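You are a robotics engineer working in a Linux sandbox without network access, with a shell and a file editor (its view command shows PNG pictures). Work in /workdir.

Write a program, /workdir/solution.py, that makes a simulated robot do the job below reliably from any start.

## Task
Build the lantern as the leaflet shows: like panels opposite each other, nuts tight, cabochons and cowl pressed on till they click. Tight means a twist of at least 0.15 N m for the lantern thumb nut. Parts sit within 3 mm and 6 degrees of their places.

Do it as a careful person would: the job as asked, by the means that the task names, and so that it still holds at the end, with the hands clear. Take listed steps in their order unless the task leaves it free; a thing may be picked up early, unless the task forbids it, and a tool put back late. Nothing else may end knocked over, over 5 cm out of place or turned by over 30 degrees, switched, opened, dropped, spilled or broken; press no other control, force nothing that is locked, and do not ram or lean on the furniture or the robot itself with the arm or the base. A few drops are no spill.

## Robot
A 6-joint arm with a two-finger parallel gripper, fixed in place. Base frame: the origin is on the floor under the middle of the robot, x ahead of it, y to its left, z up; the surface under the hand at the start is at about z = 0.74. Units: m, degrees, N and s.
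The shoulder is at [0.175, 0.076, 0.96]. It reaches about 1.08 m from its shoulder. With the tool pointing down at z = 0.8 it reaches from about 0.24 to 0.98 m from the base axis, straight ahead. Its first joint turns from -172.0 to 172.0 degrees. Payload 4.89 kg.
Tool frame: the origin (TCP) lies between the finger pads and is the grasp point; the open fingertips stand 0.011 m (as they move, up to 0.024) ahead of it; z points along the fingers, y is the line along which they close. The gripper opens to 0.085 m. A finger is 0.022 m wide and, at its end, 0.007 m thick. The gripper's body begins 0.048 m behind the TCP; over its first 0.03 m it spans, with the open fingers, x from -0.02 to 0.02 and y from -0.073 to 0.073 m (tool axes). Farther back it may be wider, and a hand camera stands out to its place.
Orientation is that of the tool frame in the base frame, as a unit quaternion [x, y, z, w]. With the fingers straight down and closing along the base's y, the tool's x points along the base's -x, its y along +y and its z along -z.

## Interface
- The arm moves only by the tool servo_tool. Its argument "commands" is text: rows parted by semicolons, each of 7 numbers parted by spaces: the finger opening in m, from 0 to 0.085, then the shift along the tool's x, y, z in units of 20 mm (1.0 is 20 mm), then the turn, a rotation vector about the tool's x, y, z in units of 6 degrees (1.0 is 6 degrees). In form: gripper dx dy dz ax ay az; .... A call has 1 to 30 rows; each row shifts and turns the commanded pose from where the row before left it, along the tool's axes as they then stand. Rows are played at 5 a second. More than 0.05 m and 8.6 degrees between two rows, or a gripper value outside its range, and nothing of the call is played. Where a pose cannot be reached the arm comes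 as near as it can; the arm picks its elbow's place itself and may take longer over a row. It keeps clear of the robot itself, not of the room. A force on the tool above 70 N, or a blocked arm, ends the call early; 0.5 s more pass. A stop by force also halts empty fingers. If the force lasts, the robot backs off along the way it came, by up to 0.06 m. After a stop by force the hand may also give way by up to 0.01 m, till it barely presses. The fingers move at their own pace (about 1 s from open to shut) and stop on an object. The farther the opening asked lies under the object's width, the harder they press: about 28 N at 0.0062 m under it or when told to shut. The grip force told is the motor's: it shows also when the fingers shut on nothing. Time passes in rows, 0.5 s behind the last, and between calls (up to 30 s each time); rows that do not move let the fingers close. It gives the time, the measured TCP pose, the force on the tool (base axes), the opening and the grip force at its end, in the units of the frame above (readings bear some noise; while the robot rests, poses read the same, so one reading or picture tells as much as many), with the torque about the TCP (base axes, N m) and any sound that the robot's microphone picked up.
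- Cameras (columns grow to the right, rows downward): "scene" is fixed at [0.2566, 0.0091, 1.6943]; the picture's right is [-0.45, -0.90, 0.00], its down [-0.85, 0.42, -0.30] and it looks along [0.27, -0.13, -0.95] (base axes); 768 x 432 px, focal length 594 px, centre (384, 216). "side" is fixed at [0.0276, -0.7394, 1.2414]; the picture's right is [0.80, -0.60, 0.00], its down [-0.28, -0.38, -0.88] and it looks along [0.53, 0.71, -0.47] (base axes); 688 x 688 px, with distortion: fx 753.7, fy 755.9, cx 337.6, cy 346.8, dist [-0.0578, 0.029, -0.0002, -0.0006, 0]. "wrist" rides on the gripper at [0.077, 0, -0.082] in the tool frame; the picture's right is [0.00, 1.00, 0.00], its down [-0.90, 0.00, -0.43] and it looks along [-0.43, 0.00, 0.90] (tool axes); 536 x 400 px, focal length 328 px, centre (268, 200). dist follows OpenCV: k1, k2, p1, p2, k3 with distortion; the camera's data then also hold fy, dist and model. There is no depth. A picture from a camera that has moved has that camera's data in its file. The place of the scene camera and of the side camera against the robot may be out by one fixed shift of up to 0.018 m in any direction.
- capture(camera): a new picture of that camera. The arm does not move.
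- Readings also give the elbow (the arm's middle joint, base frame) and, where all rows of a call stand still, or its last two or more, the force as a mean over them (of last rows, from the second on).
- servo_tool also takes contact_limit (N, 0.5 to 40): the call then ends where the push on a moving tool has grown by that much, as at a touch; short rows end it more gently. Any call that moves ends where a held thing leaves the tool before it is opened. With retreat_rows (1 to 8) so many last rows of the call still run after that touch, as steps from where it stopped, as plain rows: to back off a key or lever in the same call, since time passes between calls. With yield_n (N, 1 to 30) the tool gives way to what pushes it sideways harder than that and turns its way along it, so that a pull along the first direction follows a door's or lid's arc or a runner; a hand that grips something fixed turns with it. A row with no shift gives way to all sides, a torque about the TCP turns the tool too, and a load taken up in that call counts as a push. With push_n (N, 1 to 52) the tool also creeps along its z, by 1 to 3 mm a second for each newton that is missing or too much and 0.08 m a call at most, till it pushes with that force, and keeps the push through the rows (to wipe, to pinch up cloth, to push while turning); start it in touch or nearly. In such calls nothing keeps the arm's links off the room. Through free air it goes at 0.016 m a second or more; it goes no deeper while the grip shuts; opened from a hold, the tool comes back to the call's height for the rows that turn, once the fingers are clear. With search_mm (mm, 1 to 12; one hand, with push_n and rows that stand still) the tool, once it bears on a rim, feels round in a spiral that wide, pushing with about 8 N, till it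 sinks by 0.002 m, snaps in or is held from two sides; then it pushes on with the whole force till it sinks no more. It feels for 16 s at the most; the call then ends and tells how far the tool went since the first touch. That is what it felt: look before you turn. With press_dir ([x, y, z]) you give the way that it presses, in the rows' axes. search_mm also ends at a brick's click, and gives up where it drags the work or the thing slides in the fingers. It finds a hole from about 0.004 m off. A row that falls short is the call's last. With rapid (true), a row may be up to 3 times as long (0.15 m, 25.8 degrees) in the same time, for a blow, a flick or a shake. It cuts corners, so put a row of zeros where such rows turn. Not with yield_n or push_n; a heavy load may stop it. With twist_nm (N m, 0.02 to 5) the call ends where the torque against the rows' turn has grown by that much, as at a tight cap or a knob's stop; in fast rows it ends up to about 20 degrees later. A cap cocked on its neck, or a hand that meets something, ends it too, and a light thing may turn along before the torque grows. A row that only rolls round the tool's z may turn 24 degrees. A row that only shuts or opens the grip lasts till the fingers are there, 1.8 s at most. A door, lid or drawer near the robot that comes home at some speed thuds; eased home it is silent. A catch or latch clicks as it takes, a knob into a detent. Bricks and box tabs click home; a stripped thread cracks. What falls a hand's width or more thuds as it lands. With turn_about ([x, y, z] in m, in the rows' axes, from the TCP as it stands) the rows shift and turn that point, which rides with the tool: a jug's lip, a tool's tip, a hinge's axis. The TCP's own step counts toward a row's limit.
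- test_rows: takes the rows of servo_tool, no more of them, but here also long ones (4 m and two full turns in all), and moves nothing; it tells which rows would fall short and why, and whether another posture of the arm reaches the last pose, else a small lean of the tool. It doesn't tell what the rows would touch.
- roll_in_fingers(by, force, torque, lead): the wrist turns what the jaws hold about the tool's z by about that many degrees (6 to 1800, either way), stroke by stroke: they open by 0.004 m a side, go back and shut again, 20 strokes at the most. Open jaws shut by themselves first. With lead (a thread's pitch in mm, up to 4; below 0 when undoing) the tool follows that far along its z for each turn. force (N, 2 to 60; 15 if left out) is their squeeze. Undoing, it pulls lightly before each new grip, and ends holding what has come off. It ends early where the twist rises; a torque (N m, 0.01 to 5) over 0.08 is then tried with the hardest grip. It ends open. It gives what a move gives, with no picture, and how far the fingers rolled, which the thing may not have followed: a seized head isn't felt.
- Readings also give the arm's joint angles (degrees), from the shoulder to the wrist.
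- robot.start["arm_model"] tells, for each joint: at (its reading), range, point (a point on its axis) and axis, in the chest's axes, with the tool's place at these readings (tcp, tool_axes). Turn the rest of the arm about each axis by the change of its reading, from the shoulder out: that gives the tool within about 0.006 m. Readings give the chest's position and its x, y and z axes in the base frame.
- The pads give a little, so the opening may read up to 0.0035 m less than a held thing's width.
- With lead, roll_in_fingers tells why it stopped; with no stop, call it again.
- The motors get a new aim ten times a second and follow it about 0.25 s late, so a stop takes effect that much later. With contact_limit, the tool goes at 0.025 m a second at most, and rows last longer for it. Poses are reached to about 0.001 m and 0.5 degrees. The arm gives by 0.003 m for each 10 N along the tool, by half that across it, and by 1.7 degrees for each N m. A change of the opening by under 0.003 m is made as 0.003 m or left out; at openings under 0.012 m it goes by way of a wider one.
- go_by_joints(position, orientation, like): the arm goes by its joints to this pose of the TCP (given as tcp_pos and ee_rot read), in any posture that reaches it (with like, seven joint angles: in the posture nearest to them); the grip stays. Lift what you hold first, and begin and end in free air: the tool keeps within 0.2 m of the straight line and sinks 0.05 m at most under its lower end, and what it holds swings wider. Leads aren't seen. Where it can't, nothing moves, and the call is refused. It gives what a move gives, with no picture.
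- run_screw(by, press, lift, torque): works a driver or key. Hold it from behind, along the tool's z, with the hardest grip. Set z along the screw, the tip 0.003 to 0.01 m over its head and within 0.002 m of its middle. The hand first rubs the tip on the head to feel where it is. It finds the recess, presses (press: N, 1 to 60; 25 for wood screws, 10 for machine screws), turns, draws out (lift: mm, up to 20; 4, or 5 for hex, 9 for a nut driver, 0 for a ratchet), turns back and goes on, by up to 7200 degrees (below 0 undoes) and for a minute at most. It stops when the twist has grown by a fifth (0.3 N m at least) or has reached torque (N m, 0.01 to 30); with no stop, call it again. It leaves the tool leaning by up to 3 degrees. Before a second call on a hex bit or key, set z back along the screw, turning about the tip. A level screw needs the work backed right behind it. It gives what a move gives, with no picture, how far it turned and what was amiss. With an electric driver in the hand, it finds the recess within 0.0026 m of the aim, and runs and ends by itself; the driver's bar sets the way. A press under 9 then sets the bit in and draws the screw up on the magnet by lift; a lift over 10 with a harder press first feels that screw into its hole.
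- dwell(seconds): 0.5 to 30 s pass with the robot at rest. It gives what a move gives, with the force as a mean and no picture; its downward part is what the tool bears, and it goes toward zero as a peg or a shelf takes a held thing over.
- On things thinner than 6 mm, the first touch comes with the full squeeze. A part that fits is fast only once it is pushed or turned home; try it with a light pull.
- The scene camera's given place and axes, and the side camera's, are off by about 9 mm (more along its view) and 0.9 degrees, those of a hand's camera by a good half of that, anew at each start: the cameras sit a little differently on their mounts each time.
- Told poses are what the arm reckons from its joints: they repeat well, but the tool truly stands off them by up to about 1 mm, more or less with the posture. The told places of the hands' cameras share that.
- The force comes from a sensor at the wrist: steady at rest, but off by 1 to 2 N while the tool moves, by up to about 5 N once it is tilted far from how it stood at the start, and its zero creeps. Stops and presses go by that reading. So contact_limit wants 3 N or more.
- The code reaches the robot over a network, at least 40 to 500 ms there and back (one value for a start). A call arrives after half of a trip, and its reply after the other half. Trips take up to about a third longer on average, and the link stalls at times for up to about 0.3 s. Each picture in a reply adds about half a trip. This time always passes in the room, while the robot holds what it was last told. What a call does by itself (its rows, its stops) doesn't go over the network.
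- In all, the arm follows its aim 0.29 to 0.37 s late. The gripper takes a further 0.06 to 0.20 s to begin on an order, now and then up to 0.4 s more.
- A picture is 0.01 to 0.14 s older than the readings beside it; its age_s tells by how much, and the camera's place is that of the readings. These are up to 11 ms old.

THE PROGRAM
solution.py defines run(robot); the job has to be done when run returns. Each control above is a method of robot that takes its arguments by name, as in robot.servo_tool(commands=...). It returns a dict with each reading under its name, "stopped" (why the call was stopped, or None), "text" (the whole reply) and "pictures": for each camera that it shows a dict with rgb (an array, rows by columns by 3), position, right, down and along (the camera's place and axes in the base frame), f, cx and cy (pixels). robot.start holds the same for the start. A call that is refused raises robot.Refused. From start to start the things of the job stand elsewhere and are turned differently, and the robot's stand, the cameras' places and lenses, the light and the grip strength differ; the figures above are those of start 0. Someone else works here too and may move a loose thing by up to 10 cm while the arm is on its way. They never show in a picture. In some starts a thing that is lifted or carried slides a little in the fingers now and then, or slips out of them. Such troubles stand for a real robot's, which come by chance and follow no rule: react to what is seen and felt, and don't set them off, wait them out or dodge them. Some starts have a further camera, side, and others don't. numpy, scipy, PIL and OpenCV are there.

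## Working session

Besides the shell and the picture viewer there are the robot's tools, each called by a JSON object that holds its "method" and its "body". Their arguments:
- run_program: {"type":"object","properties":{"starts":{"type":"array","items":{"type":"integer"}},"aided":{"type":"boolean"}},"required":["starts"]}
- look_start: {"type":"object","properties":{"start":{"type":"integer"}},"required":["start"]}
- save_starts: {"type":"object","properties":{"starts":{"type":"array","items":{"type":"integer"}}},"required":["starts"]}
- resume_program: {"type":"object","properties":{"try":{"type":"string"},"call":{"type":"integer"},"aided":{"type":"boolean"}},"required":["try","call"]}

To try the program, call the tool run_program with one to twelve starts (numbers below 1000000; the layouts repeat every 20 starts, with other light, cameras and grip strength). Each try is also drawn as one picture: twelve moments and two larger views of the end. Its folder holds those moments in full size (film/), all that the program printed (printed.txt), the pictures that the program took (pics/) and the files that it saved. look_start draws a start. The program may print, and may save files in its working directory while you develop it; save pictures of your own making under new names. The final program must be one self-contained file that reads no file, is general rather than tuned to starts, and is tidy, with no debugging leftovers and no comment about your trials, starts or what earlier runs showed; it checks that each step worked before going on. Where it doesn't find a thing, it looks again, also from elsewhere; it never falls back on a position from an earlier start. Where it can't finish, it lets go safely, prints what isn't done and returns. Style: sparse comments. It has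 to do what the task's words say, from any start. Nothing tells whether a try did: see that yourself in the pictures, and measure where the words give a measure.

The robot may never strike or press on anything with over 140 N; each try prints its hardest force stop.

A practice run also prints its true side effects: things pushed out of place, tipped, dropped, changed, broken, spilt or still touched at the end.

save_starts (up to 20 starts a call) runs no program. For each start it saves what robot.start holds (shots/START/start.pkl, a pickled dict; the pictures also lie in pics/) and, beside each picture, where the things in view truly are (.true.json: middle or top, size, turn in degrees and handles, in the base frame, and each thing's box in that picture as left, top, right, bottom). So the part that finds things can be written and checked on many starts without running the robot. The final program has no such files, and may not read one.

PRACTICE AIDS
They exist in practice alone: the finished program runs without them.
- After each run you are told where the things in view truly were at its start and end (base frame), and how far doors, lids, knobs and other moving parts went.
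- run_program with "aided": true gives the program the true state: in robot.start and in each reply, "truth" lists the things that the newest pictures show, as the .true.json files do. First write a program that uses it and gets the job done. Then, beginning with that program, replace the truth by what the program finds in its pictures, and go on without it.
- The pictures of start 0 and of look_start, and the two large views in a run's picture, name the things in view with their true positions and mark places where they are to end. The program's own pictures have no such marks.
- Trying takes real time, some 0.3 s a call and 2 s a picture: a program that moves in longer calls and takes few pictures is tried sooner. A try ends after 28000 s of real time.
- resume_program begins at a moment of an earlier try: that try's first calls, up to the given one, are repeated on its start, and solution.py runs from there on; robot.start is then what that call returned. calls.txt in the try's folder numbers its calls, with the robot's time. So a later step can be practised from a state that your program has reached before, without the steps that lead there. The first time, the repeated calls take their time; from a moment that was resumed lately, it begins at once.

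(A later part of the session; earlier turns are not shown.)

```bash
cd /workdir/w; ls; wc -l src/*.py; cat src/a_shapes.py src/b_vision.py
```

```text
a.png
ann.py
b.png
build.sh
col.py
dev.py
dev2.py
dump.py
g1.py
geo.py
m0.png
m1.png
m2.png
m3.png
mkres.py
mm.py
mont.py
mount0.pkl
mounts.pkl
par0.pkl
src
src_011
src_015
sub.py
t1.py
t10.py
t11.py
t12.py
t13.py
t14.py
t15.py
t16.py
t17.py
t18.py
t2.py
t3.py
t4.py
t5.py
t6.py
t7.py
t8.py
t9.py
x_a.py
x_res.py
x_side.py
xlib.py
  204 src/a_shapes.py
  242 src/b_vision.py
  263 src/c_find.py
  165 src/d_arm.py
  625 src/e_job.py
    6 src/z_dev.py
 1505 total
"""Builds the lantern kit, guided by the wrist camera and the wrist force.

Lengths are in mm, angles in degrees and forces in N, except at the robot's interface.
"""
from collections import namedtuple
from functools import cache
from itertools import islice, product

import cv2
import numpy as np
from scipy.optimize import least_squares
from scipy.spatial import ConvexHull
from scipy.spatial.transform import Rotation

UP = np.array([0.0, 0.0, 1.0])
CORNERS = np.array([(1, 1), (-1, 1), (-1, -1), (1, -1)], float)
SIDES = np.array([(1, 0), (0, 1), (-1, 0), (0, -1)], float)


def turn(axis, angle):
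    return Rotation.from_euler(axis, angle, degrees=True).as_matrix()


def twist(vector):
    return Rotation.from_rotvec(vector, degrees=True).as_matrix()


def heading(rot):
    return np.degrees(np.arctan2(rot[1, 0], rot[0, 0]))


def wrap(angle, period=360):
    return (angle + period / 2) % period - period / 2


def norm(v):
    return np.linalg.norm(v, axis=-1)


# ---------------------------------------------------------------- shapes

def edge(a, b, left, right):
    """Rows of point, tangent and the normals of the two faces that meet there."""
    n = max(1, round(norm(b - a) / 2))
    points = a + (b - a) * (np.arange(n)[:, None] + 0.5) / n
    return np.hstack([points, np.tile([*(b - a) / norm(b - a), *left, *right], (n, 1))])


def ring(radius, z, at=(0, 0), n=32):
    a = (np.arange(n) + 0.5) * 2 * np.pi / n
    return np.column_stack([at[0] + radius * np.cos(a), at[1] + radius * np.sin(a), np.full(n, z)])


def mark(loop, facing=UP):
    """The outline of a hole or a pocket in a face."""
    return np.vstack([edge(a, b, facing, facing) for a, b in zip(loop, np.roll(loop, 1, 0))])


def moved_edges(edges, pose):
    return np.hstack([pose.world(edges[:, :3]), (edges[:, 3:].reshape(-1, 3) @ pose.rot.T).reshape(-1, 9)])


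class Solid:
    """A convex solid."""

    def __init__(self, corners):
        self.corners = np.array(corners, float)
        hull = ConvexHull(self.corners)
        normals = hull.equations[:, :3]
        self.planes = np.unique(hull.equations.round(5), axis=0)
        self.edges = np.vstack([
            edge(*self.corners[np.delete(hull.simplices[i], k)], normals[i], normals[j])
            for i, row in enumerate(hull.neighbors) for k, j in enumerate(row)
            if j > i and normals[i] @ normals[j] < 0.9999])
        self.middle = self.corners.mean(0)
        self.reach = norm(self.corners - self.middle).max()

    def moved(self, pose):
        return Solid(pose.world(self.corners))

    def distance(self, points):
        return (points @ self.planes[:, :3].T + self.planes[:, 3]).max(1)

    def hides(self, points, eye, grow):
        ray = eye - points
        hidden = norm(np.cross(ray, self.middle - points)) < (self.reach + grow) * norm(ray)
        height = points[hidden] @ self.planes[:, :3].T + self.planes[:, 3] - grow
        slope = ray[hidden] @ self.planes[:, :3].T + 1e-9
        t = -height / slope
        hidden[hidden] = np.where(slope < 0, t, 0).max(1).clip(0) < np.where(slope > 0, t, 1).min(1)
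        return hidden


def block(x, y, z):
    return Solid([(a, b, c) for a in x for b in y for c in z])


def box(half_x, half_y, z0, z1):
    return block((-half_x, half_x), (-half_y, half_y), (z0, z1))


def lathe(*profile, at=(0, 0), n=32):
    return Solid(np.vstack([ring(r, z, at, n) for r, z in profile]))


class Shape:
    def __init__(self, colour, solids, marks=()):
        self.colour = colour
        self.solids, self.marks = solids, list(marks)
        self.edges = np.vstack([s.edges for s in solids] + self.marks)
        self.corners = np.vstack([s.corners for s in solids])
        self.skin = self.edges[np.unique(self.edges[:, :3] // 2.5, axis=0, return_index=True)[1], :3]
        self.middle = (self.corners.min(0) + self.corners.max(0)) / 2
        self.reach = norm(self.corners - self.middle).max()
        main = solids[0]
        picks = main.edges[np.linspace(0, len(main.edges) - 1, 60).astype(int), :3]
        self.inside = main.middle + (picks - main.middle) * np.resize([0.8, 0.55, 0.7], 60)[:, None]


def dome(radius, height, z, start):
    angles = np.radians(np.arange(start, 86, 21))
    return lathe(*zip(radius * np.cos(angles), z + height * np.sin(angles)), n=24)


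ROD_PITCH, RING_PITCH = 45, 44
PLATE, TRAY, SOCKET = 14, 14, 10
SHAPES = {
    'base': Shape('brass', [box(62.1, 62.1, -PLATE, -0.6), lathe((13, -0.6), (13, 21.9))]
                  + [lathe((2.9, -0.6), (2.9, 98.9), at=c * ROD_PITCH, n=12) for c in CORNERS],
                  [mark(ring(5, 21.9, n=16))] + [mark(ring(13.3, -0.6, c * ROD_PITCH, 4)) for c in CORNERS]),
    'cup': Shape('copper', [lathe((21.9, 10), (21.9, 19.6)), lathe((4.8, 0), (4.8, 10), n=12)], [mark(ring(20, 19.6))]),
    'light': Shape('white', [lathe((18.8, 0), (18.8, 15.6))]),
    'post': Shape('black', [box(8, 8, 0, 88)]),
    'panel': Shape('metal', [box(39.5, 0.6, 0, 83)]),
    'roof': Shape('copper', [box(58, 58, 0, 2), lathe((20.6, 2), (20.6, 22.7))],
                  [mark(ring(17, 22.7))] + [mark(ring(3.6, 2, c * ROD_PITCH, 12)) for c in CORNERS]),
    'nut': Shape('brass', [lathe((12, 4), (12, 14)), lathe((6.8, 0), (6.8, 4), n=20)],
                 [mark(ring(3.2, 14, n=12)), mark(ring(3.2, 0, n=12), -UP)]),
    'cabochon': Shape('blue', [dome(7.1, 3.7, 11.3, 0), lathe((8, 0), (8, 11.2), n=24)]),
    'cowl': Shape('brass', [lathe((23.8, 5.8), (23.8, 13.4), (3, 25.5)), lathe((16.8, 0), (16.8, 5.8)),
                            dome(6.8, 6.8, 31, -84)]),
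}


class Thing:
    """A shape at a pose."""

    def __init__(self, kind, pos, rot=None, shape=None):
        self.kind = kind
        self.shape = shape or SHAPES[kind]
        self.pos = np.array(pos, float)
        self.rot = np.eye(3) if rot is None else rot
        self.metal = None

    def at(self, pos, rot=None):
        return Thing(self.kind, pos, self.rot if rot is None else rot, self.shape)

    def carried_by(self, pos, rot):
        return self.at(pos + rot @ self.pos, rot @ self.rot)

    def seen_from(self, pos, rot):
        return self.at((self.pos - pos) @ rot, rot.T @ self.rot)

    def world(self, points):
        return points @ self.rot.T + self.pos

    def local(self, points):
        return (points - self.pos) @ self.rot

    @property
    def middle(self):
        return self.world(self.shape.middle)

    @property
    def tilt(self):
        return np.degrees(np.arccos(np.clip(self.rot[2, 2], -1, 1)))

    @property
    def bottom(self):
        return self.world(self.shape.corners)[:, 2].min()

    @property
    def top(self):
        return self.world(self.shape.corners)[:, 2].max()

    def hides(self, points, eye, grow):
        points, eye = self.local(points), self.local(eye)
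        return np.any([s.hides(points, eye, grow) for s in self.shape.solids], axis=0)

    def distance(self, points):
        return np.min([s.distance(self.local(points)) for s in self.shape.solids], axis=0)

    def outline(self, eye):
        """Points and tangents of the edges that show from eye."""
        e = self.shape.edges
        sight = self.local(eye) - e[:, :3]
        left, right = (sight * e[:, 6:9]).sum(1) > 0, (sight * e[:, 9:]).sum(1) > 0
        bend = (e[:, 6:9] * e[:, 9:]).sum(1)
        e = e[(left != right) | (left & ((bend < 0.6) | (bend > 0.99995)))]
        points, tangents = self.world(e[:, :3]), e[:, 3:6] @ self.rot.T
        shown = ~self.hides(points, eye, -0.2)
        return points[shown], tangents[shown]


# ---------------------------------------------------------------- the hand

CAMERA_AT = np.array([77.0, 0.0, -82.0])
CAMERA_ALONG = np.array([-0.43, 0.0, 0.903])
DOWN = np.diag([-1.0, 1.0, -1.0])


def tip_reach(opening):
    """How far the fingertips stand ahead of the TCP; they swing on a parallelogram."""
    return np.sqrt(57.5 ** 2 - (opening / 2 - 5.5) ** 2) - 33


def tool(yaw, tilt=0):
    """The tool's axes; a tilt over 0 raises the camera's side."""
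    return turn('z', yaw) @ DOWN @ turn('y', tilt)


def finger_corners(inner, outer):
    tip, y = tip_reach(inner), outer / 2
    parts = [(11, [(inner / 2, tip), (y + 7.5, tip), (y + 7.5, tip - 46), (inner / 2, tip - 46)]),
             (9, [(y + 6, tip - 13), (y + 9, tip - 15), (y + 14, tip - 38), (y + 6, tip - 46)]),
             (19, [(y + 4, tip - 48), (y + 20, tip - 40), (y + 27, tip - 46), (73, -48), (73, -80), (y + 4, -80)])]
    return [np.array([(x, side * y, z) for x in (-half, half) for y, z in outline])
            for half, outline in parts for side in (1, -1)]


@cache
def fingers(opening):
    return Shape('black', [Solid(c) for c in finger_corners(opening, opening)])


@cache
def swept_hand(inner, outer):
    """The room that the hand takes up as it comes in along its z and closes from outer to inner."""
    solids = [Solid(np.vstack([c, c - 60 * UP])) for c in finger_corners(inner, outer)]
    return Shape('black', solids + [box(20, 73, -110, -48), lathe((62, -330), (62, -120), (40, -72), n=12),
                                    block((30, 100), (-32, 32), (-130, -62))])


def clearance(hand, things):
    gaps = [50]
    for thing in things:
        if norm(thing.middle - hand.middle) < thing.shape.reach + hand.shape.reach:
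            gaps.append(hand.distance(thing.world(thing.shape.skin)).min())
            gaps.append(thing.distance(hand.world(hand.shape.corners)).min())
    return min(gaps)


# ---------------------------------------------------------------- pictures

def colour_classes(rgb):
    r, g, b = np.moveaxis(cv2.GaussianBlur(rgb, (0, 0), 0.7) + 6, 2, 0)
    red, blue, light = np.log(r / g), np.log(b / g), np.maximum(np.maximum(r, g), b)
    dark = light < 42
    copper = ~dark & ((red > 0.34 - 0.11 * blue) | ((r > 235) & (red > 0.12) & (red > -0.8 * blue)))
    brass = ~dark & ~copper & (((red > 0.05) & ((blue < -1.25) | (g - b > 62))) | ((r > 238) & (blue < -0.12)))
    green = (red < -0.1) & (blue < 0.05) & (light > 20)
    classes = dict(copper=copper, brass=brass, metal=brass | copper, green=green, black=dark & ~green,
                   white=(light > 70) & (red > -0.09) & (red < 0.16) & (abs(blue) < 0.22),
                   blue=(blue > 0.2) & (red < -0.1) & (b > 28),
                   wood=~dark & ~copper & ~brass & (red > 0.08) & (blue < -0.2))
    return {name: mask.astype(np.uint8) for name, mask in classes.items()}


def sample(image, uv, how=cv2.INTER_LINEAR):
    uv = np.asarray(uv, np.float32)
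    if not uv.size:
        return np.zeros(uv.shape[:-1] + image.shape[2:], image.dtype)
    flat = uv.reshape(-1, uv.shape[-2], 2)
    return cv2.remap(image, flat, None, how).reshape(uv.shape[:-1] + image.shape[2:])


class View:
    """A wrist picture. mount corrects the camera's told place (mm) and axes (degrees)."""

    def __init__(self, picture, mount, hand):
        self.mount, self.hand = mount, hand
        self.told_eye = 1000 * np.array(picture['position'])
        self.told_axes = Rotation.from_matrix(np.array([picture[k] for k in ('right', 'down', 'along')]).T).as_matrix()
        self.focal = picture['f']
        self.centre = np.array([picture['cx'], picture['cy']]) - 0.5
        rgb = np.asarray(picture['rgb'], np.float32)
        self.size = np.array(rgb.shape[1::-1])
        self.colours = colour_classes(rgb)
        self.tone = 16 * np.sqrt(cv2.GaussianBlur(rgb, (0, 0), 0.6) + 12)
        gx, gy = (cv2.Sobel(self.tone, -1, *order, scale=1 / 8) for order in ((1, 0), (0, 1)))
        xx, yy, xy = (cv2.GaussianBlur(p.sum(2), (0, 0), 0.6) for p in (gx * gx, gy * gy, gx * gy))
        self.grain = np.dstack([xx - yy, 2 * xy]) / (xx + yy + 30)[..., None]

    def camera(self, mount=None):
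        mount = self.mount if mount is None else mount
        return self.told_eye + self.told_axes @ mount[:3], self.told_axes @ twist(mount[3:])

    def project(self, points, mount=None):
        eye, axes = self.camera(mount)
        q = (points - eye) @ axes
        return self.centre + self.focal * q[..., :2] / q[..., 2:].clip(1)

    def shows(self, points, others=()):
        uv, eye = self.project(points), self.camera()[0]
        shown = ((uv > 3) & (uv < self.size - 4)).all(1)
        for other in (self.hand, *others):
            ray = eye - points[shown]
            if (norm(np.cross(ray, other.middle - points[shown])) < other.shape.reach * norm(ray)).any():
                shown[shown] = ~other.hides(points[shown], eye, 0.4)
        return shown

    def edges_of(self, thing, others=()):
        """The thing's visible edge points, with their pixels and their normals in the picture."""
        points, tangents = thing.outline(self.camera()[0])
        uv = self.project(points)
        keep = np.unique((uv // 2.5) @ [1, 4096], return_index=True)[1]
        keep = keep[self.shows(points[keep], others)]
        points, uv = points[keep], uv[keep]
        along = self.project(points + 0.1 * tangents[keep]) - uv
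        return points, uv, along[:, ::-1] * [1, -1] / (norm(along)[:, None] + 1e-9)

    def agreement(self, uv, normals):
        """How well the picture's edges at uv run across the normals, from -1 to 1."""
        nx, ny = normals.T
        return (sample(self.grain, uv) * np.column_stack([nx * nx - ny * ny, 2 * nx * ny])).sum(-1)

    def nearest_edges(self, uv, normals, reach):
        steps = np.arange(-reach - 1, reach + 1.01, 0.25)
        line = uv[:, None] + steps[:, None] * normals[:, None]
        along = normals[:, None, ::-1] * [1, -1]
        profile = sum(sample(self.tone, line + k * along, cv2.INTER_CUBIC) for k in (-1, 0, 1)) / 3
        rise, steps = norm(profile[:, 6:] - profile[:, :-6]), steps[4:-4]
        peak = (rise[:, 1:-1] >= rise[:, :-2]) & (rise[:, 1:-1] > rise[:, 2:])
        merit = peak * rise[:, 1:-1] * np.exp(-0.5 * (steps / reach) ** 2)
        best = merit.argmax(1)
        return uv + steps[best, None] * normals, merit.max(1) > 5


# ---------------------------------------------------------------- fitting

def refine(thing, views, others, slack, reaches=(2.5, 1.5, 1.2), mount=None):
    """Lays the thing's edges on the pictures' edges.

    slack is how far the pose may be out: shifts along and turns about the base frame's axes, 0 for fixed.
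    If the cameras' mount is given, it is fitted too, in place.
    """
    slack = np.concatenate([slack, np.zeros(6) if mount is None else [8, 8, 8, 1, 1, 1]])
    free, x = slack > 0, np.zeros(12)
    first_mount = views[0].mount.copy()

    def posed(x):
        rot = twist(x[3:6])
        return thing.at(thing.middle + x[:3] + rot @ (thing.pos - thing.middle), rot @ thing.rot)

    def misses(values):
        y = np.zeros(12)
        y[free] = values
        now = posed(y)
        return np.concatenate([((view.project(now.world(points), first_mount + y[6:]) - found) * normals).sum(1)
                               for view, points, found, normals in matches])

    for reach in reaches:
        now, matches = posed(x), []
        for view in views:
            points, uv, normals = view.edges_of(now, others)
            if len(points):
                found, good = view.nearest_edges(uv, normals, reach)
                matches.append((view, now.local(points[good]), found[good], normals[good]))
        if sum(len(m[1]) for m in matches) < 12:
            break
        values = x[free]
        slopes = np.column_stack([misses(values + 0.01 * e) for e in np.eye(len(values))])
        miss = misses(values)
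        slopes, step = (slopes - miss[:, None]) / 0.01, np.zeros(len(values))
        for _ in range(6):
            weighted = slopes.T / (1 + ((miss + slopes @ step) / (0.3 * reach)) ** 2)
            step = -np.linalg.solve(weighted @ slopes + np.diag(2 / slack[free] ** 2),
                                    weighted @ miss + 2 * values / slack[free] ** 2)
        x[free] = values + step
        if mount is not None:
            mount[:] = first_mount + x[6:]
    return posed(x)


def scan(thing, views, others, shifts):
    """Scores the thing at each of the shifts: its edges' agreement, its share of the right colour, the points used."""
    edges, colour, count, inside_count = np.zeros(len(shifts)), np.zeros(len(shifts)), 0, 0
    for view in views:
        points, _, normals = view.edges_of(thing, others)
        stride = 1 + len(points) * len(shifts) // 150000
        if len(points):
            edges += stride * view.agreement(view.project(points[::stride] + shifts[:, None]), normals[::stride]).sum(1)
            count += len(points)
        inside = thing.world(thing.shape.inside)
        inside = inside[view.shows(inside, others)]
        if len(inside):
            colour += sample(view.colours[thing.shape.colour], view.project(inside + shifts[:, None]),
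                             cv2.INTER_NEAREST).sum(1)
            inside_count += len(inside)
    return edges / (count + 10), colour / (inside_count + 1), count


def merit(edges, colour):
    return edges * np.minimum(1, 0.2 + 1.1 * colour)


def score(thing, views, others):
    edges, colour, _ = scan(thing, views, others, np.zeros((1, 3)))
    return merit(edges, colour)[0]


def grid(reach, step):
    a = np.arange(-round(reach / step), round(reach / step) + 1) * step
    shifts = np.stack(np.meshgrid(a, a, [0.0]), -1).reshape(-1, 3)
    return shifts[norm(shifts) <= reach + 1e-6]


def best_of(guesses, views, others, shifts, keep=1):
    """The best few of the guesses, each at its best shift."""
    ranked = []
    for guess in guesses:
        merits = merit(*scan(guess, views, others, shifts)[:2])
        ranked.append((merits.max(), guess.at(guess.pos + shifts[merits.argmax()])))
    return [thing for _, thing in sorted(ranked, key=lambda r: -r[0])[:keep]]


def calibrate(base, views):
    """Fits the camera's mount to views of the base from several sides. Returns the base's pose."""
    mount, marks, sightings = views[0].mount, base.shape.corners[::5], []
    for view in views:
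        if view.shows(base.world(marks)).mean() > 0.7:
            guess = best_of([base.at(base.pos, turn('z', a) @ base.rot) for a in (-1.5, 0, 1.5)], [view], [], grid(36, 1.5))[0]
            seen = refine(guess, [view], [], [3, 3, 10, 1, 1, 1], (8, 6, 4, 2.5, 1.5))
            if score(seen, [view], []) > 0.3:
                sightings.append((view, view.project(seen.world(marks))))

    def misses(x):
        points = base.at(base.pos + x[:3], turn('z', x[3]) @ base.rot).world(marks)
        return np.concatenate([(v.project(points, x[4:]) - uv).ravel() for v, uv in sightings] + [x[4:7] / 2, x[7:] * 4])

    x = least_squares(misses, np.r_[0, 0, 0, 0, mount], loss='soft_l1').x
    mount[:] = x[4:]
    base = base.at(base.pos + x[:3], turn('z', x[3]) @ base.rot)
    return refine(base, views, [], [2, 2, 2, 0, 0, 1], (2.5, 1.5, 1.2, 1.2, 1.2), mount)
```

```bash
cd /workdir/w; cat src/c_find.py
```

```text
# ---------------------------------------------------------------- finding things

CELL = 2.0
FIELD = np.stack(np.meshgrid(np.arange(160, 1000, CELL), np.arange(-860, 560, CELL), indexing='ij'), -1)
SHOULDER = np.array([60.0, 0.0, 960.0])
IN_REACH = norm(FIELD - SHOULDER[:2]) < 1000

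# Per kind: the height and the radius at which its colour shows best, and the tilts at which it can come to rest.
LOOKS = {'base': (0, 55, ()), 'roof': (2, 50, ()), 'cowl': (15, 22, (125,)), 'cup': (10, 19, (30, 90, 180)),
         'light': (14, 16, (90,)), 'nut': (11, 10, (42, 90, 180)), 'cabochon': (11, 6, (90, 135, 180)),
         'post': (70, 8, (90,)), 'panel': (35, 24, (90,))}
TALL = ('post', 'panel')
SURE = 0.47


def coverage(views, colour, z, covered=()):
    """A map of the level z: the share of the views that show the colour at each cell."""
    points = np.dstack([FIELD, np.full(FIELD.shape[:2], z)])
    hits, seen = np.zeros((2, *FIELD.shape[:2]), np.float32)
    for view in views:
        free = np.ones(view.size[::-1], np.uint8)
        for thing in (view.hand, *covered):
            for solid in thing.shape.solids:
                uv = view.project(thing.world(solid.corners)).clip(-5000, 5000)
                cv2.fillConvexPoly(free, cv2.convexHull(uv.round().astype(np.int32)), 0)
        free, uv = cv2.erode(free, np.ones((5, 5), np.uint8)), view.project(points)
        hits += sample(view.colours[colour] * free, uv, cv2.INTER_NEAREST)
        seen += sample(free, uv, cv2.INTER_NEAREST)
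    return hits / (seen + 0.2)


def disc(radius):
    a = np.arange(-int(radius / CELL), int(radius / CELL) + 1) * CELL
    return (np.hypot(*np.meshgrid(a, a)) <= radius).astype(np.uint8)


def spots(cover, radius, most):
    """The places where the map holds a patch of about that radius, best first."""
    inner, outer = (cv2.filter2D(cover, -1, disc(r) / disc(r).sum()) for r in (radius, 1.6 * radius + 4))
    response = inner - outer
    places = []
    while len(places) < most and response.max() > 0.07:
        places.append(FIELD[np.unravel_index(response.argmax(), response.shape)])
        response[norm(FIELD - places[-1]) < 1.3 * radius + 3] = 0
    return places


def outlines(mask, opening):
    mask = cv2.morphologyEx(mask.astype(np.uint8), cv2.MORPH_OPEN, disc(opening))
    contours = cv2.findContours(mask, cv2.RETR_EXTERNAL, cv2.CHAIN_APPROX_SIMPLE)[0]
    return [FIELD[c[:, 0, 1], c[:, 0, 0]].astype(np.float32) for c in sorted(contours, key=cv2.contourArea, reverse=True)]


def slab(sides):
    return Shape('wood', [block((sides[0], -sides[2]), (sides[1], -sides[3]), (-TRAY, 0))])


def find_trays(views, table, covered):
    """The wooden trays: found by their colour, then each side is drawn in to its edge."""
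    trays = []
    for outline in outlines(coverage(views, 'wood', table + TRAY, covered) > 0.55, 4):
        middle, size, angle = cv2.minAreaRect(outline)
        if 150 < min(size) and max(size) < 340 and cv2.contourArea(outline) > 0.45 * size[0] * size[1]:
            sides = np.tile(size, 2) / 2
            tray = Thing('tray', [*middle, table + TRAY], turn('z', angle), slab(sides))
            for steps in (np.arange(-8, 4.1, 1), np.arange(-1.5, 1.6, 0.5)):
                for side in np.eye(4):
                    scores = [score(Thing('tray', tray.pos, tray.rot, slab(sides + s * side)), views, covered) for s in steps]
                    sides = sides + steps[np.argmax(scores)] * side
                tray.shape = slab(sides)
                tray = refine(tray, views, covered, [1, 1, 0, 0, 0, 1])
            trays.append(tray)
    return trays


def find_leaflet(views, table):
    """The leaflet, as a wedge that leans back from the near edge of its white."""
    for outline in outlines(coverage(views, 'white', table) > 0.5, 4)[:1]:
        hull = cv2.approxPolyDP(cv2.convexHull(outline), 4, True)[:, 0].astype(float)
        feet = [(a, b) for a, b in zip(hull, np.roll(hull, 1, 0)) if abs(b[1] - a[1]) > 200]
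        if feet:
            a, b = sorted(min(feet, key=lambda f: f[0][0] + f[1][0]), key=lambda p: p[1])
            half = max(215, norm(b - a) / 2)
            wedge = Solid([(x, y, z) for y in (-half, half) for x, z in ((0, 0), (190, 0), (148, 260))])
            yaw = np.degrees(np.arctan2(a[0] - b[0], b[1] - a[1]))
            return [Thing('leaflet', [*(a + b) / 2, table], turn('z', yaw), Shape('white', [wedge]))]
    return []


def resting(kind, xy, rot, level):
    thing = Thing(kind, [0, 0, 0], rot)
    return thing.at([*(xy - thing.middle[:2]), level - thing.bottom])


def foot_towards(part, point):
    """A toppled post or panel looks alike at both ends; its foot is taken to be the end nearer to point."""
    other = part.at(2 * part.middle - part.pos, part.rot @ turn('x', 180))
    return other if part.kind in TALL and part.tilt > 50 and norm(other.pos - point) < norm(part.pos - point) else part


def metal_of(panel, views, others):
    counts = {'brass': 0, 'copper': 0}
    for view in views:
        inside = panel.world(panel.shape.inside)
        uv = view.project(inside[view.shows(inside, others)])
        for metal in counts:
            counts[metal] += int(sample(view.colours[metal], uv, cv2.INTER_NEAREST).sum())
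    return max(counts, key=counts.get)


class Bench:
    """What is known of the table and of the things on it."""

    def __init__(self):
        self.table = 740.0
        self.base = None
        self.fitted = []
        self.loose = []
        self.trays = []
        self.scenery = []
        self.elbow_room = None

    def lantern(self):
        return [self.base] + [part.carried_by(self.base.pos, self.base.rot) for part in self.fitted] if self.base else []

    def whole(self):
        """The lantern as it stands now, as one thing."""
        solids = [s.moved(part) for part in self.fitted for s in part.shape.solids]
        marks = [moved_edges(m, part) for part in self.fitted for m in part.shape.marks]
        return Thing('base', self.base.pos, self.base.rot,
                     Shape('brass', self.base.shape.solids + solids, self.base.shape.marks + marks))

    def others(self, than=None):
        return [t for t in self.lantern() + self.loose + self.trays if t is not than]

    def level(self, xy):
        """The height of what a thing at xy would stand on."""
        tops = [(t, t.pos[2] + 2 * (t.kind == 'roof')) for t in self.others()
                if t.kind in ('tray', 'base', 'roof') and t.tilt < 5]
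        return max([z for t, z in tops if t.distance(np.array([[*xy, z - 1]]))[0] < 0] + [self.table])

    def guesses(self, kind, xy, tipped):
        """The poses in which a thing at xy may be: in its socket on a tray, standing, or tipped over."""
        level, poses = self.level(xy), []
        if kind in ('cup', 'post', 'panel') and self.trays:
            rack = min(self.trays, key=lambda t: norm(t.pos[:2] - xy))
            poses += [resting(kind, xy, turn('z', a) @ rack.rot, rack.pos[2] - SOCKET) for a in (0, 90)]
        if kind not in ('cup', 'panel'):
            yaws = {'roof': range(0, 90, 4), 'post': range(0, 90, 10)}.get(kind, [0])
            poses += [resting(kind, xy, turn('z', a), level) for a in yaws]
        if tipped and kind in TALL:
            return poses + [resting(kind, xy, turn('z', a) @ turn('x', tilt), self.table + z)
                            for a in range(0, 360, 8) for tilt in range(10, 91, 8) for z in (0, TRAY)]
        return poses + [resting(kind, xy, turn('z', a) @ turn('x', tilt), level)
                        for tilt in LOOKS[kind][2] * tipped for a in range(0, 360, 360 if tilt == 180 else 30)]

    def settle(self, thing, views, others, reaches=(2.5, 1.5, 1.2)):
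        """Refines a pose in the ways in which such a thing is free to lie."""
        slack = np.array([2, 2, 0.5, 0, 0, 3.0 * (thing.kind in ('base', 'roof', 'post', 'panel'))])
        if 8 < thing.tilt < 172:
            slack[2:] = 3, 6, 6, 10
        elif thing.kind == 'panel':
            slack[3:5] = 0.2 + 3 * abs(thing.rot[:2, 0])
        return refine(thing, views, others, slack, reaches)

    def way_up(self, thing, views, others):
        """A nut's boss shows only faintly, so a nut that fits nearly as well upside down is so."""
        if thing.kind != 'nut' or 8 < thing.tilt < 172:
            return thing
        poses = [resting('nut', thing.middle[:2], turn('y', tilt), thing.bottom) for tilt in (0, 180)]
        upright, flipped = (self.settle(best_of([p], views, others, grid(3, 0.6))[0], views, others) for p in poses)
        log('  way up', round(score(upright, views, others) - score(flipped, views, others), 2))
        return upright if score(upright, views, others) - score(flipped, views, others) > 0.12 else flipped

    def identify(self, kind, xy, views, others, reach, tipped=True):
        """The pose of a thing of that kind near xy that best explains the views, and its score."""
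        views = [v for v in views if v.shows(np.array([[*xy, self.table + 20]]))[0]]
        guesses = self.guesses(kind, xy, tipped)
        # Many things are black, so one view of a post is not enough.
        if len(views) <= (kind == 'post') or not guesses:
            return None, 0
        wide = tipped and kind in TALL
        rough = best_of(guesses, views, others, grid(reach, max(1, reach / 7)), 10 if wide else 4)
        fine = [self.settle(t, views, others, (8, 6, 4, 2.5, 1.5, 1.2)[0 if wide else 2:]) for t in rough]
        scores = [score(t, views, others) + 0.03 * (t.tilt < 5) for t in fine]
        return self.way_up(fine[np.argmax(scores)], views, others), max(scores)

    def find_base(self, views):
        best, best_score = None, 0.25
        for xy in spots(coverage(views, 'brass', self.table + PLATE), LOOKS['base'][1], 3):
            guesses = [Thing('base', [*xy, self.table + PLATE], turn('z', a)) for a in range(0, 90, 4)]
            guess = best_of(guesses, views, [], grid(12, 2))[0]
            base = refine(guess, views, [], [4, 4, 8, 0, 0, 3], (6, 4, 2.5, 1.5))
            if score(base, views, []) > best_score:
                best, best_score = base, score(base, views, [])
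        return best

    def slots(self, views, most):
        """Where panels seem to stand on the trays. They are too thin to be found by their colour."""
        places, merits = [], []
        steps = np.stack(np.meshgrid(np.arange(-108, 109, 4), np.arange(-130, 131, 1.5), [0]), -1).reshape(-1, 3)
        for tray in self.trays:
            for guess in self.guesses('panel', tray.pos[:2], False):
                shifts = steps @ guess.rot.T
                merits.extend(merit(*scan(guess, views, [tray], shifts)[:2]))
                places.extend(guess.pos[:2] + shifts[:, :2])
        places, merits, best = np.array(places), np.array(merits), []
        while len(best) < most and merits.any():
            best.append(places[merits.argmax()])
            merits[norm(places - best[-1]) < 35] = 0
        return best

    def covers(self, kind, views, heights):
        """A map of where the kind's colour shows at any of the heights over the table, apart from known things."""
        colour = SHAPES[kind].colour
        known = [t for t in self.others() + self.scenery
                 if t.kind not in ('tray', 'base', 'roof') or colour in (t.shape.colour, 'metal') and t.kind != 'tray']
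        return np.max([coverage(views, colour, self.table + z, known) for z in heights], axis=0) * IN_REACH

    def patches(self, kind, views, most):
        """Where things of the kind seem to be on the table, the trays or the roof."""
        height, radius, _ = LOOKS[kind]
        places = spots(self.covers(kind, views, (height, height + TRAY)), radius, most)
        for roof in (t for t in self.lantern() if t.kind == 'roof'):
            on_top = [t for t in self.lantern() if t.top > roof.pos[2] + 8 and t.kind not in ('base', 'roof')]
            cover = coverage(views, SHAPES[kind].colour, roof.pos[2] + height, on_top)
            places += spots(cover * (norm(FIELD - roof.pos[:2]) < 75), radius, 3)
        return places

    def toppled(self, kind, views):
        """The middles of the patches that a tall part would make, however it lies or leans."""
        boxes = [cv2.minAreaRect(o) for o in outlines(self.covers(kind, views, range(2, 70, 8)) > 0.75, 2)]
        return [np.array(middle) for middle, size, _ in boxes if 25 < max(size) < 150][:4]

    def sightings(self, kind, views, wanted):
        """Rounds of poses and scores; toppled posts and panels are looked for only if too few stand."""
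        places = self.slots(views, 2 * wanted + 3) if kind == 'panel' else self.patches(kind, views, 2 * wanted + 3)
        yield [self.identify(kind, xy, views, self.others(), max(7, LOOKS[kind][1] / 4), kind not in TALL)
               for xy in places]
        if kind in TALL:
            yield [self.identify(kind, xy, views, self.others(), 18) for xy in self.toppled(kind, views)]

    def take_stock(self, kind, views, wanted):
        """Adds up to wanted things of that kind to the loose ones."""
        for found in self.sightings(kind, views, wanted) if wanted > 0 else []:
            for thing, good in sorted(found, key=lambda f: -f[1]):
                gaps = [norm(thing.middle - t.middle) for t in self.others() if t.kind == kind and good > SURE]
                log('  found', kind, thing.pos, round(thing.tilt), round(good, 2), round(min(gaps, default=99))) if good > 0.3 else 0
                if good > SURE and min(gaps, default=99) > max(12, LOOKS[kind][1]):
                    thing.metal = metal_of(thing, views, self.others()) if kind == 'panel' else None
                    self.loose.append(thing)
                    wanted -= 1
                    if not wanted:
                        return

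    def map_table(self, views):
        trays = find_trays(views, self.table, self.lantern() + self.scenery)
        if len(trays) >= len(self.trays):
            self.trays = trays
        bare = (coverage(views, 'green', self.table) > 0.45).astype(np.uint8)
        self.elbow_room = CELL * cv2.distanceTransform(np.pad(bare, 1), cv2.DIST_L2, 5)[1:-1, 1:-1]
```

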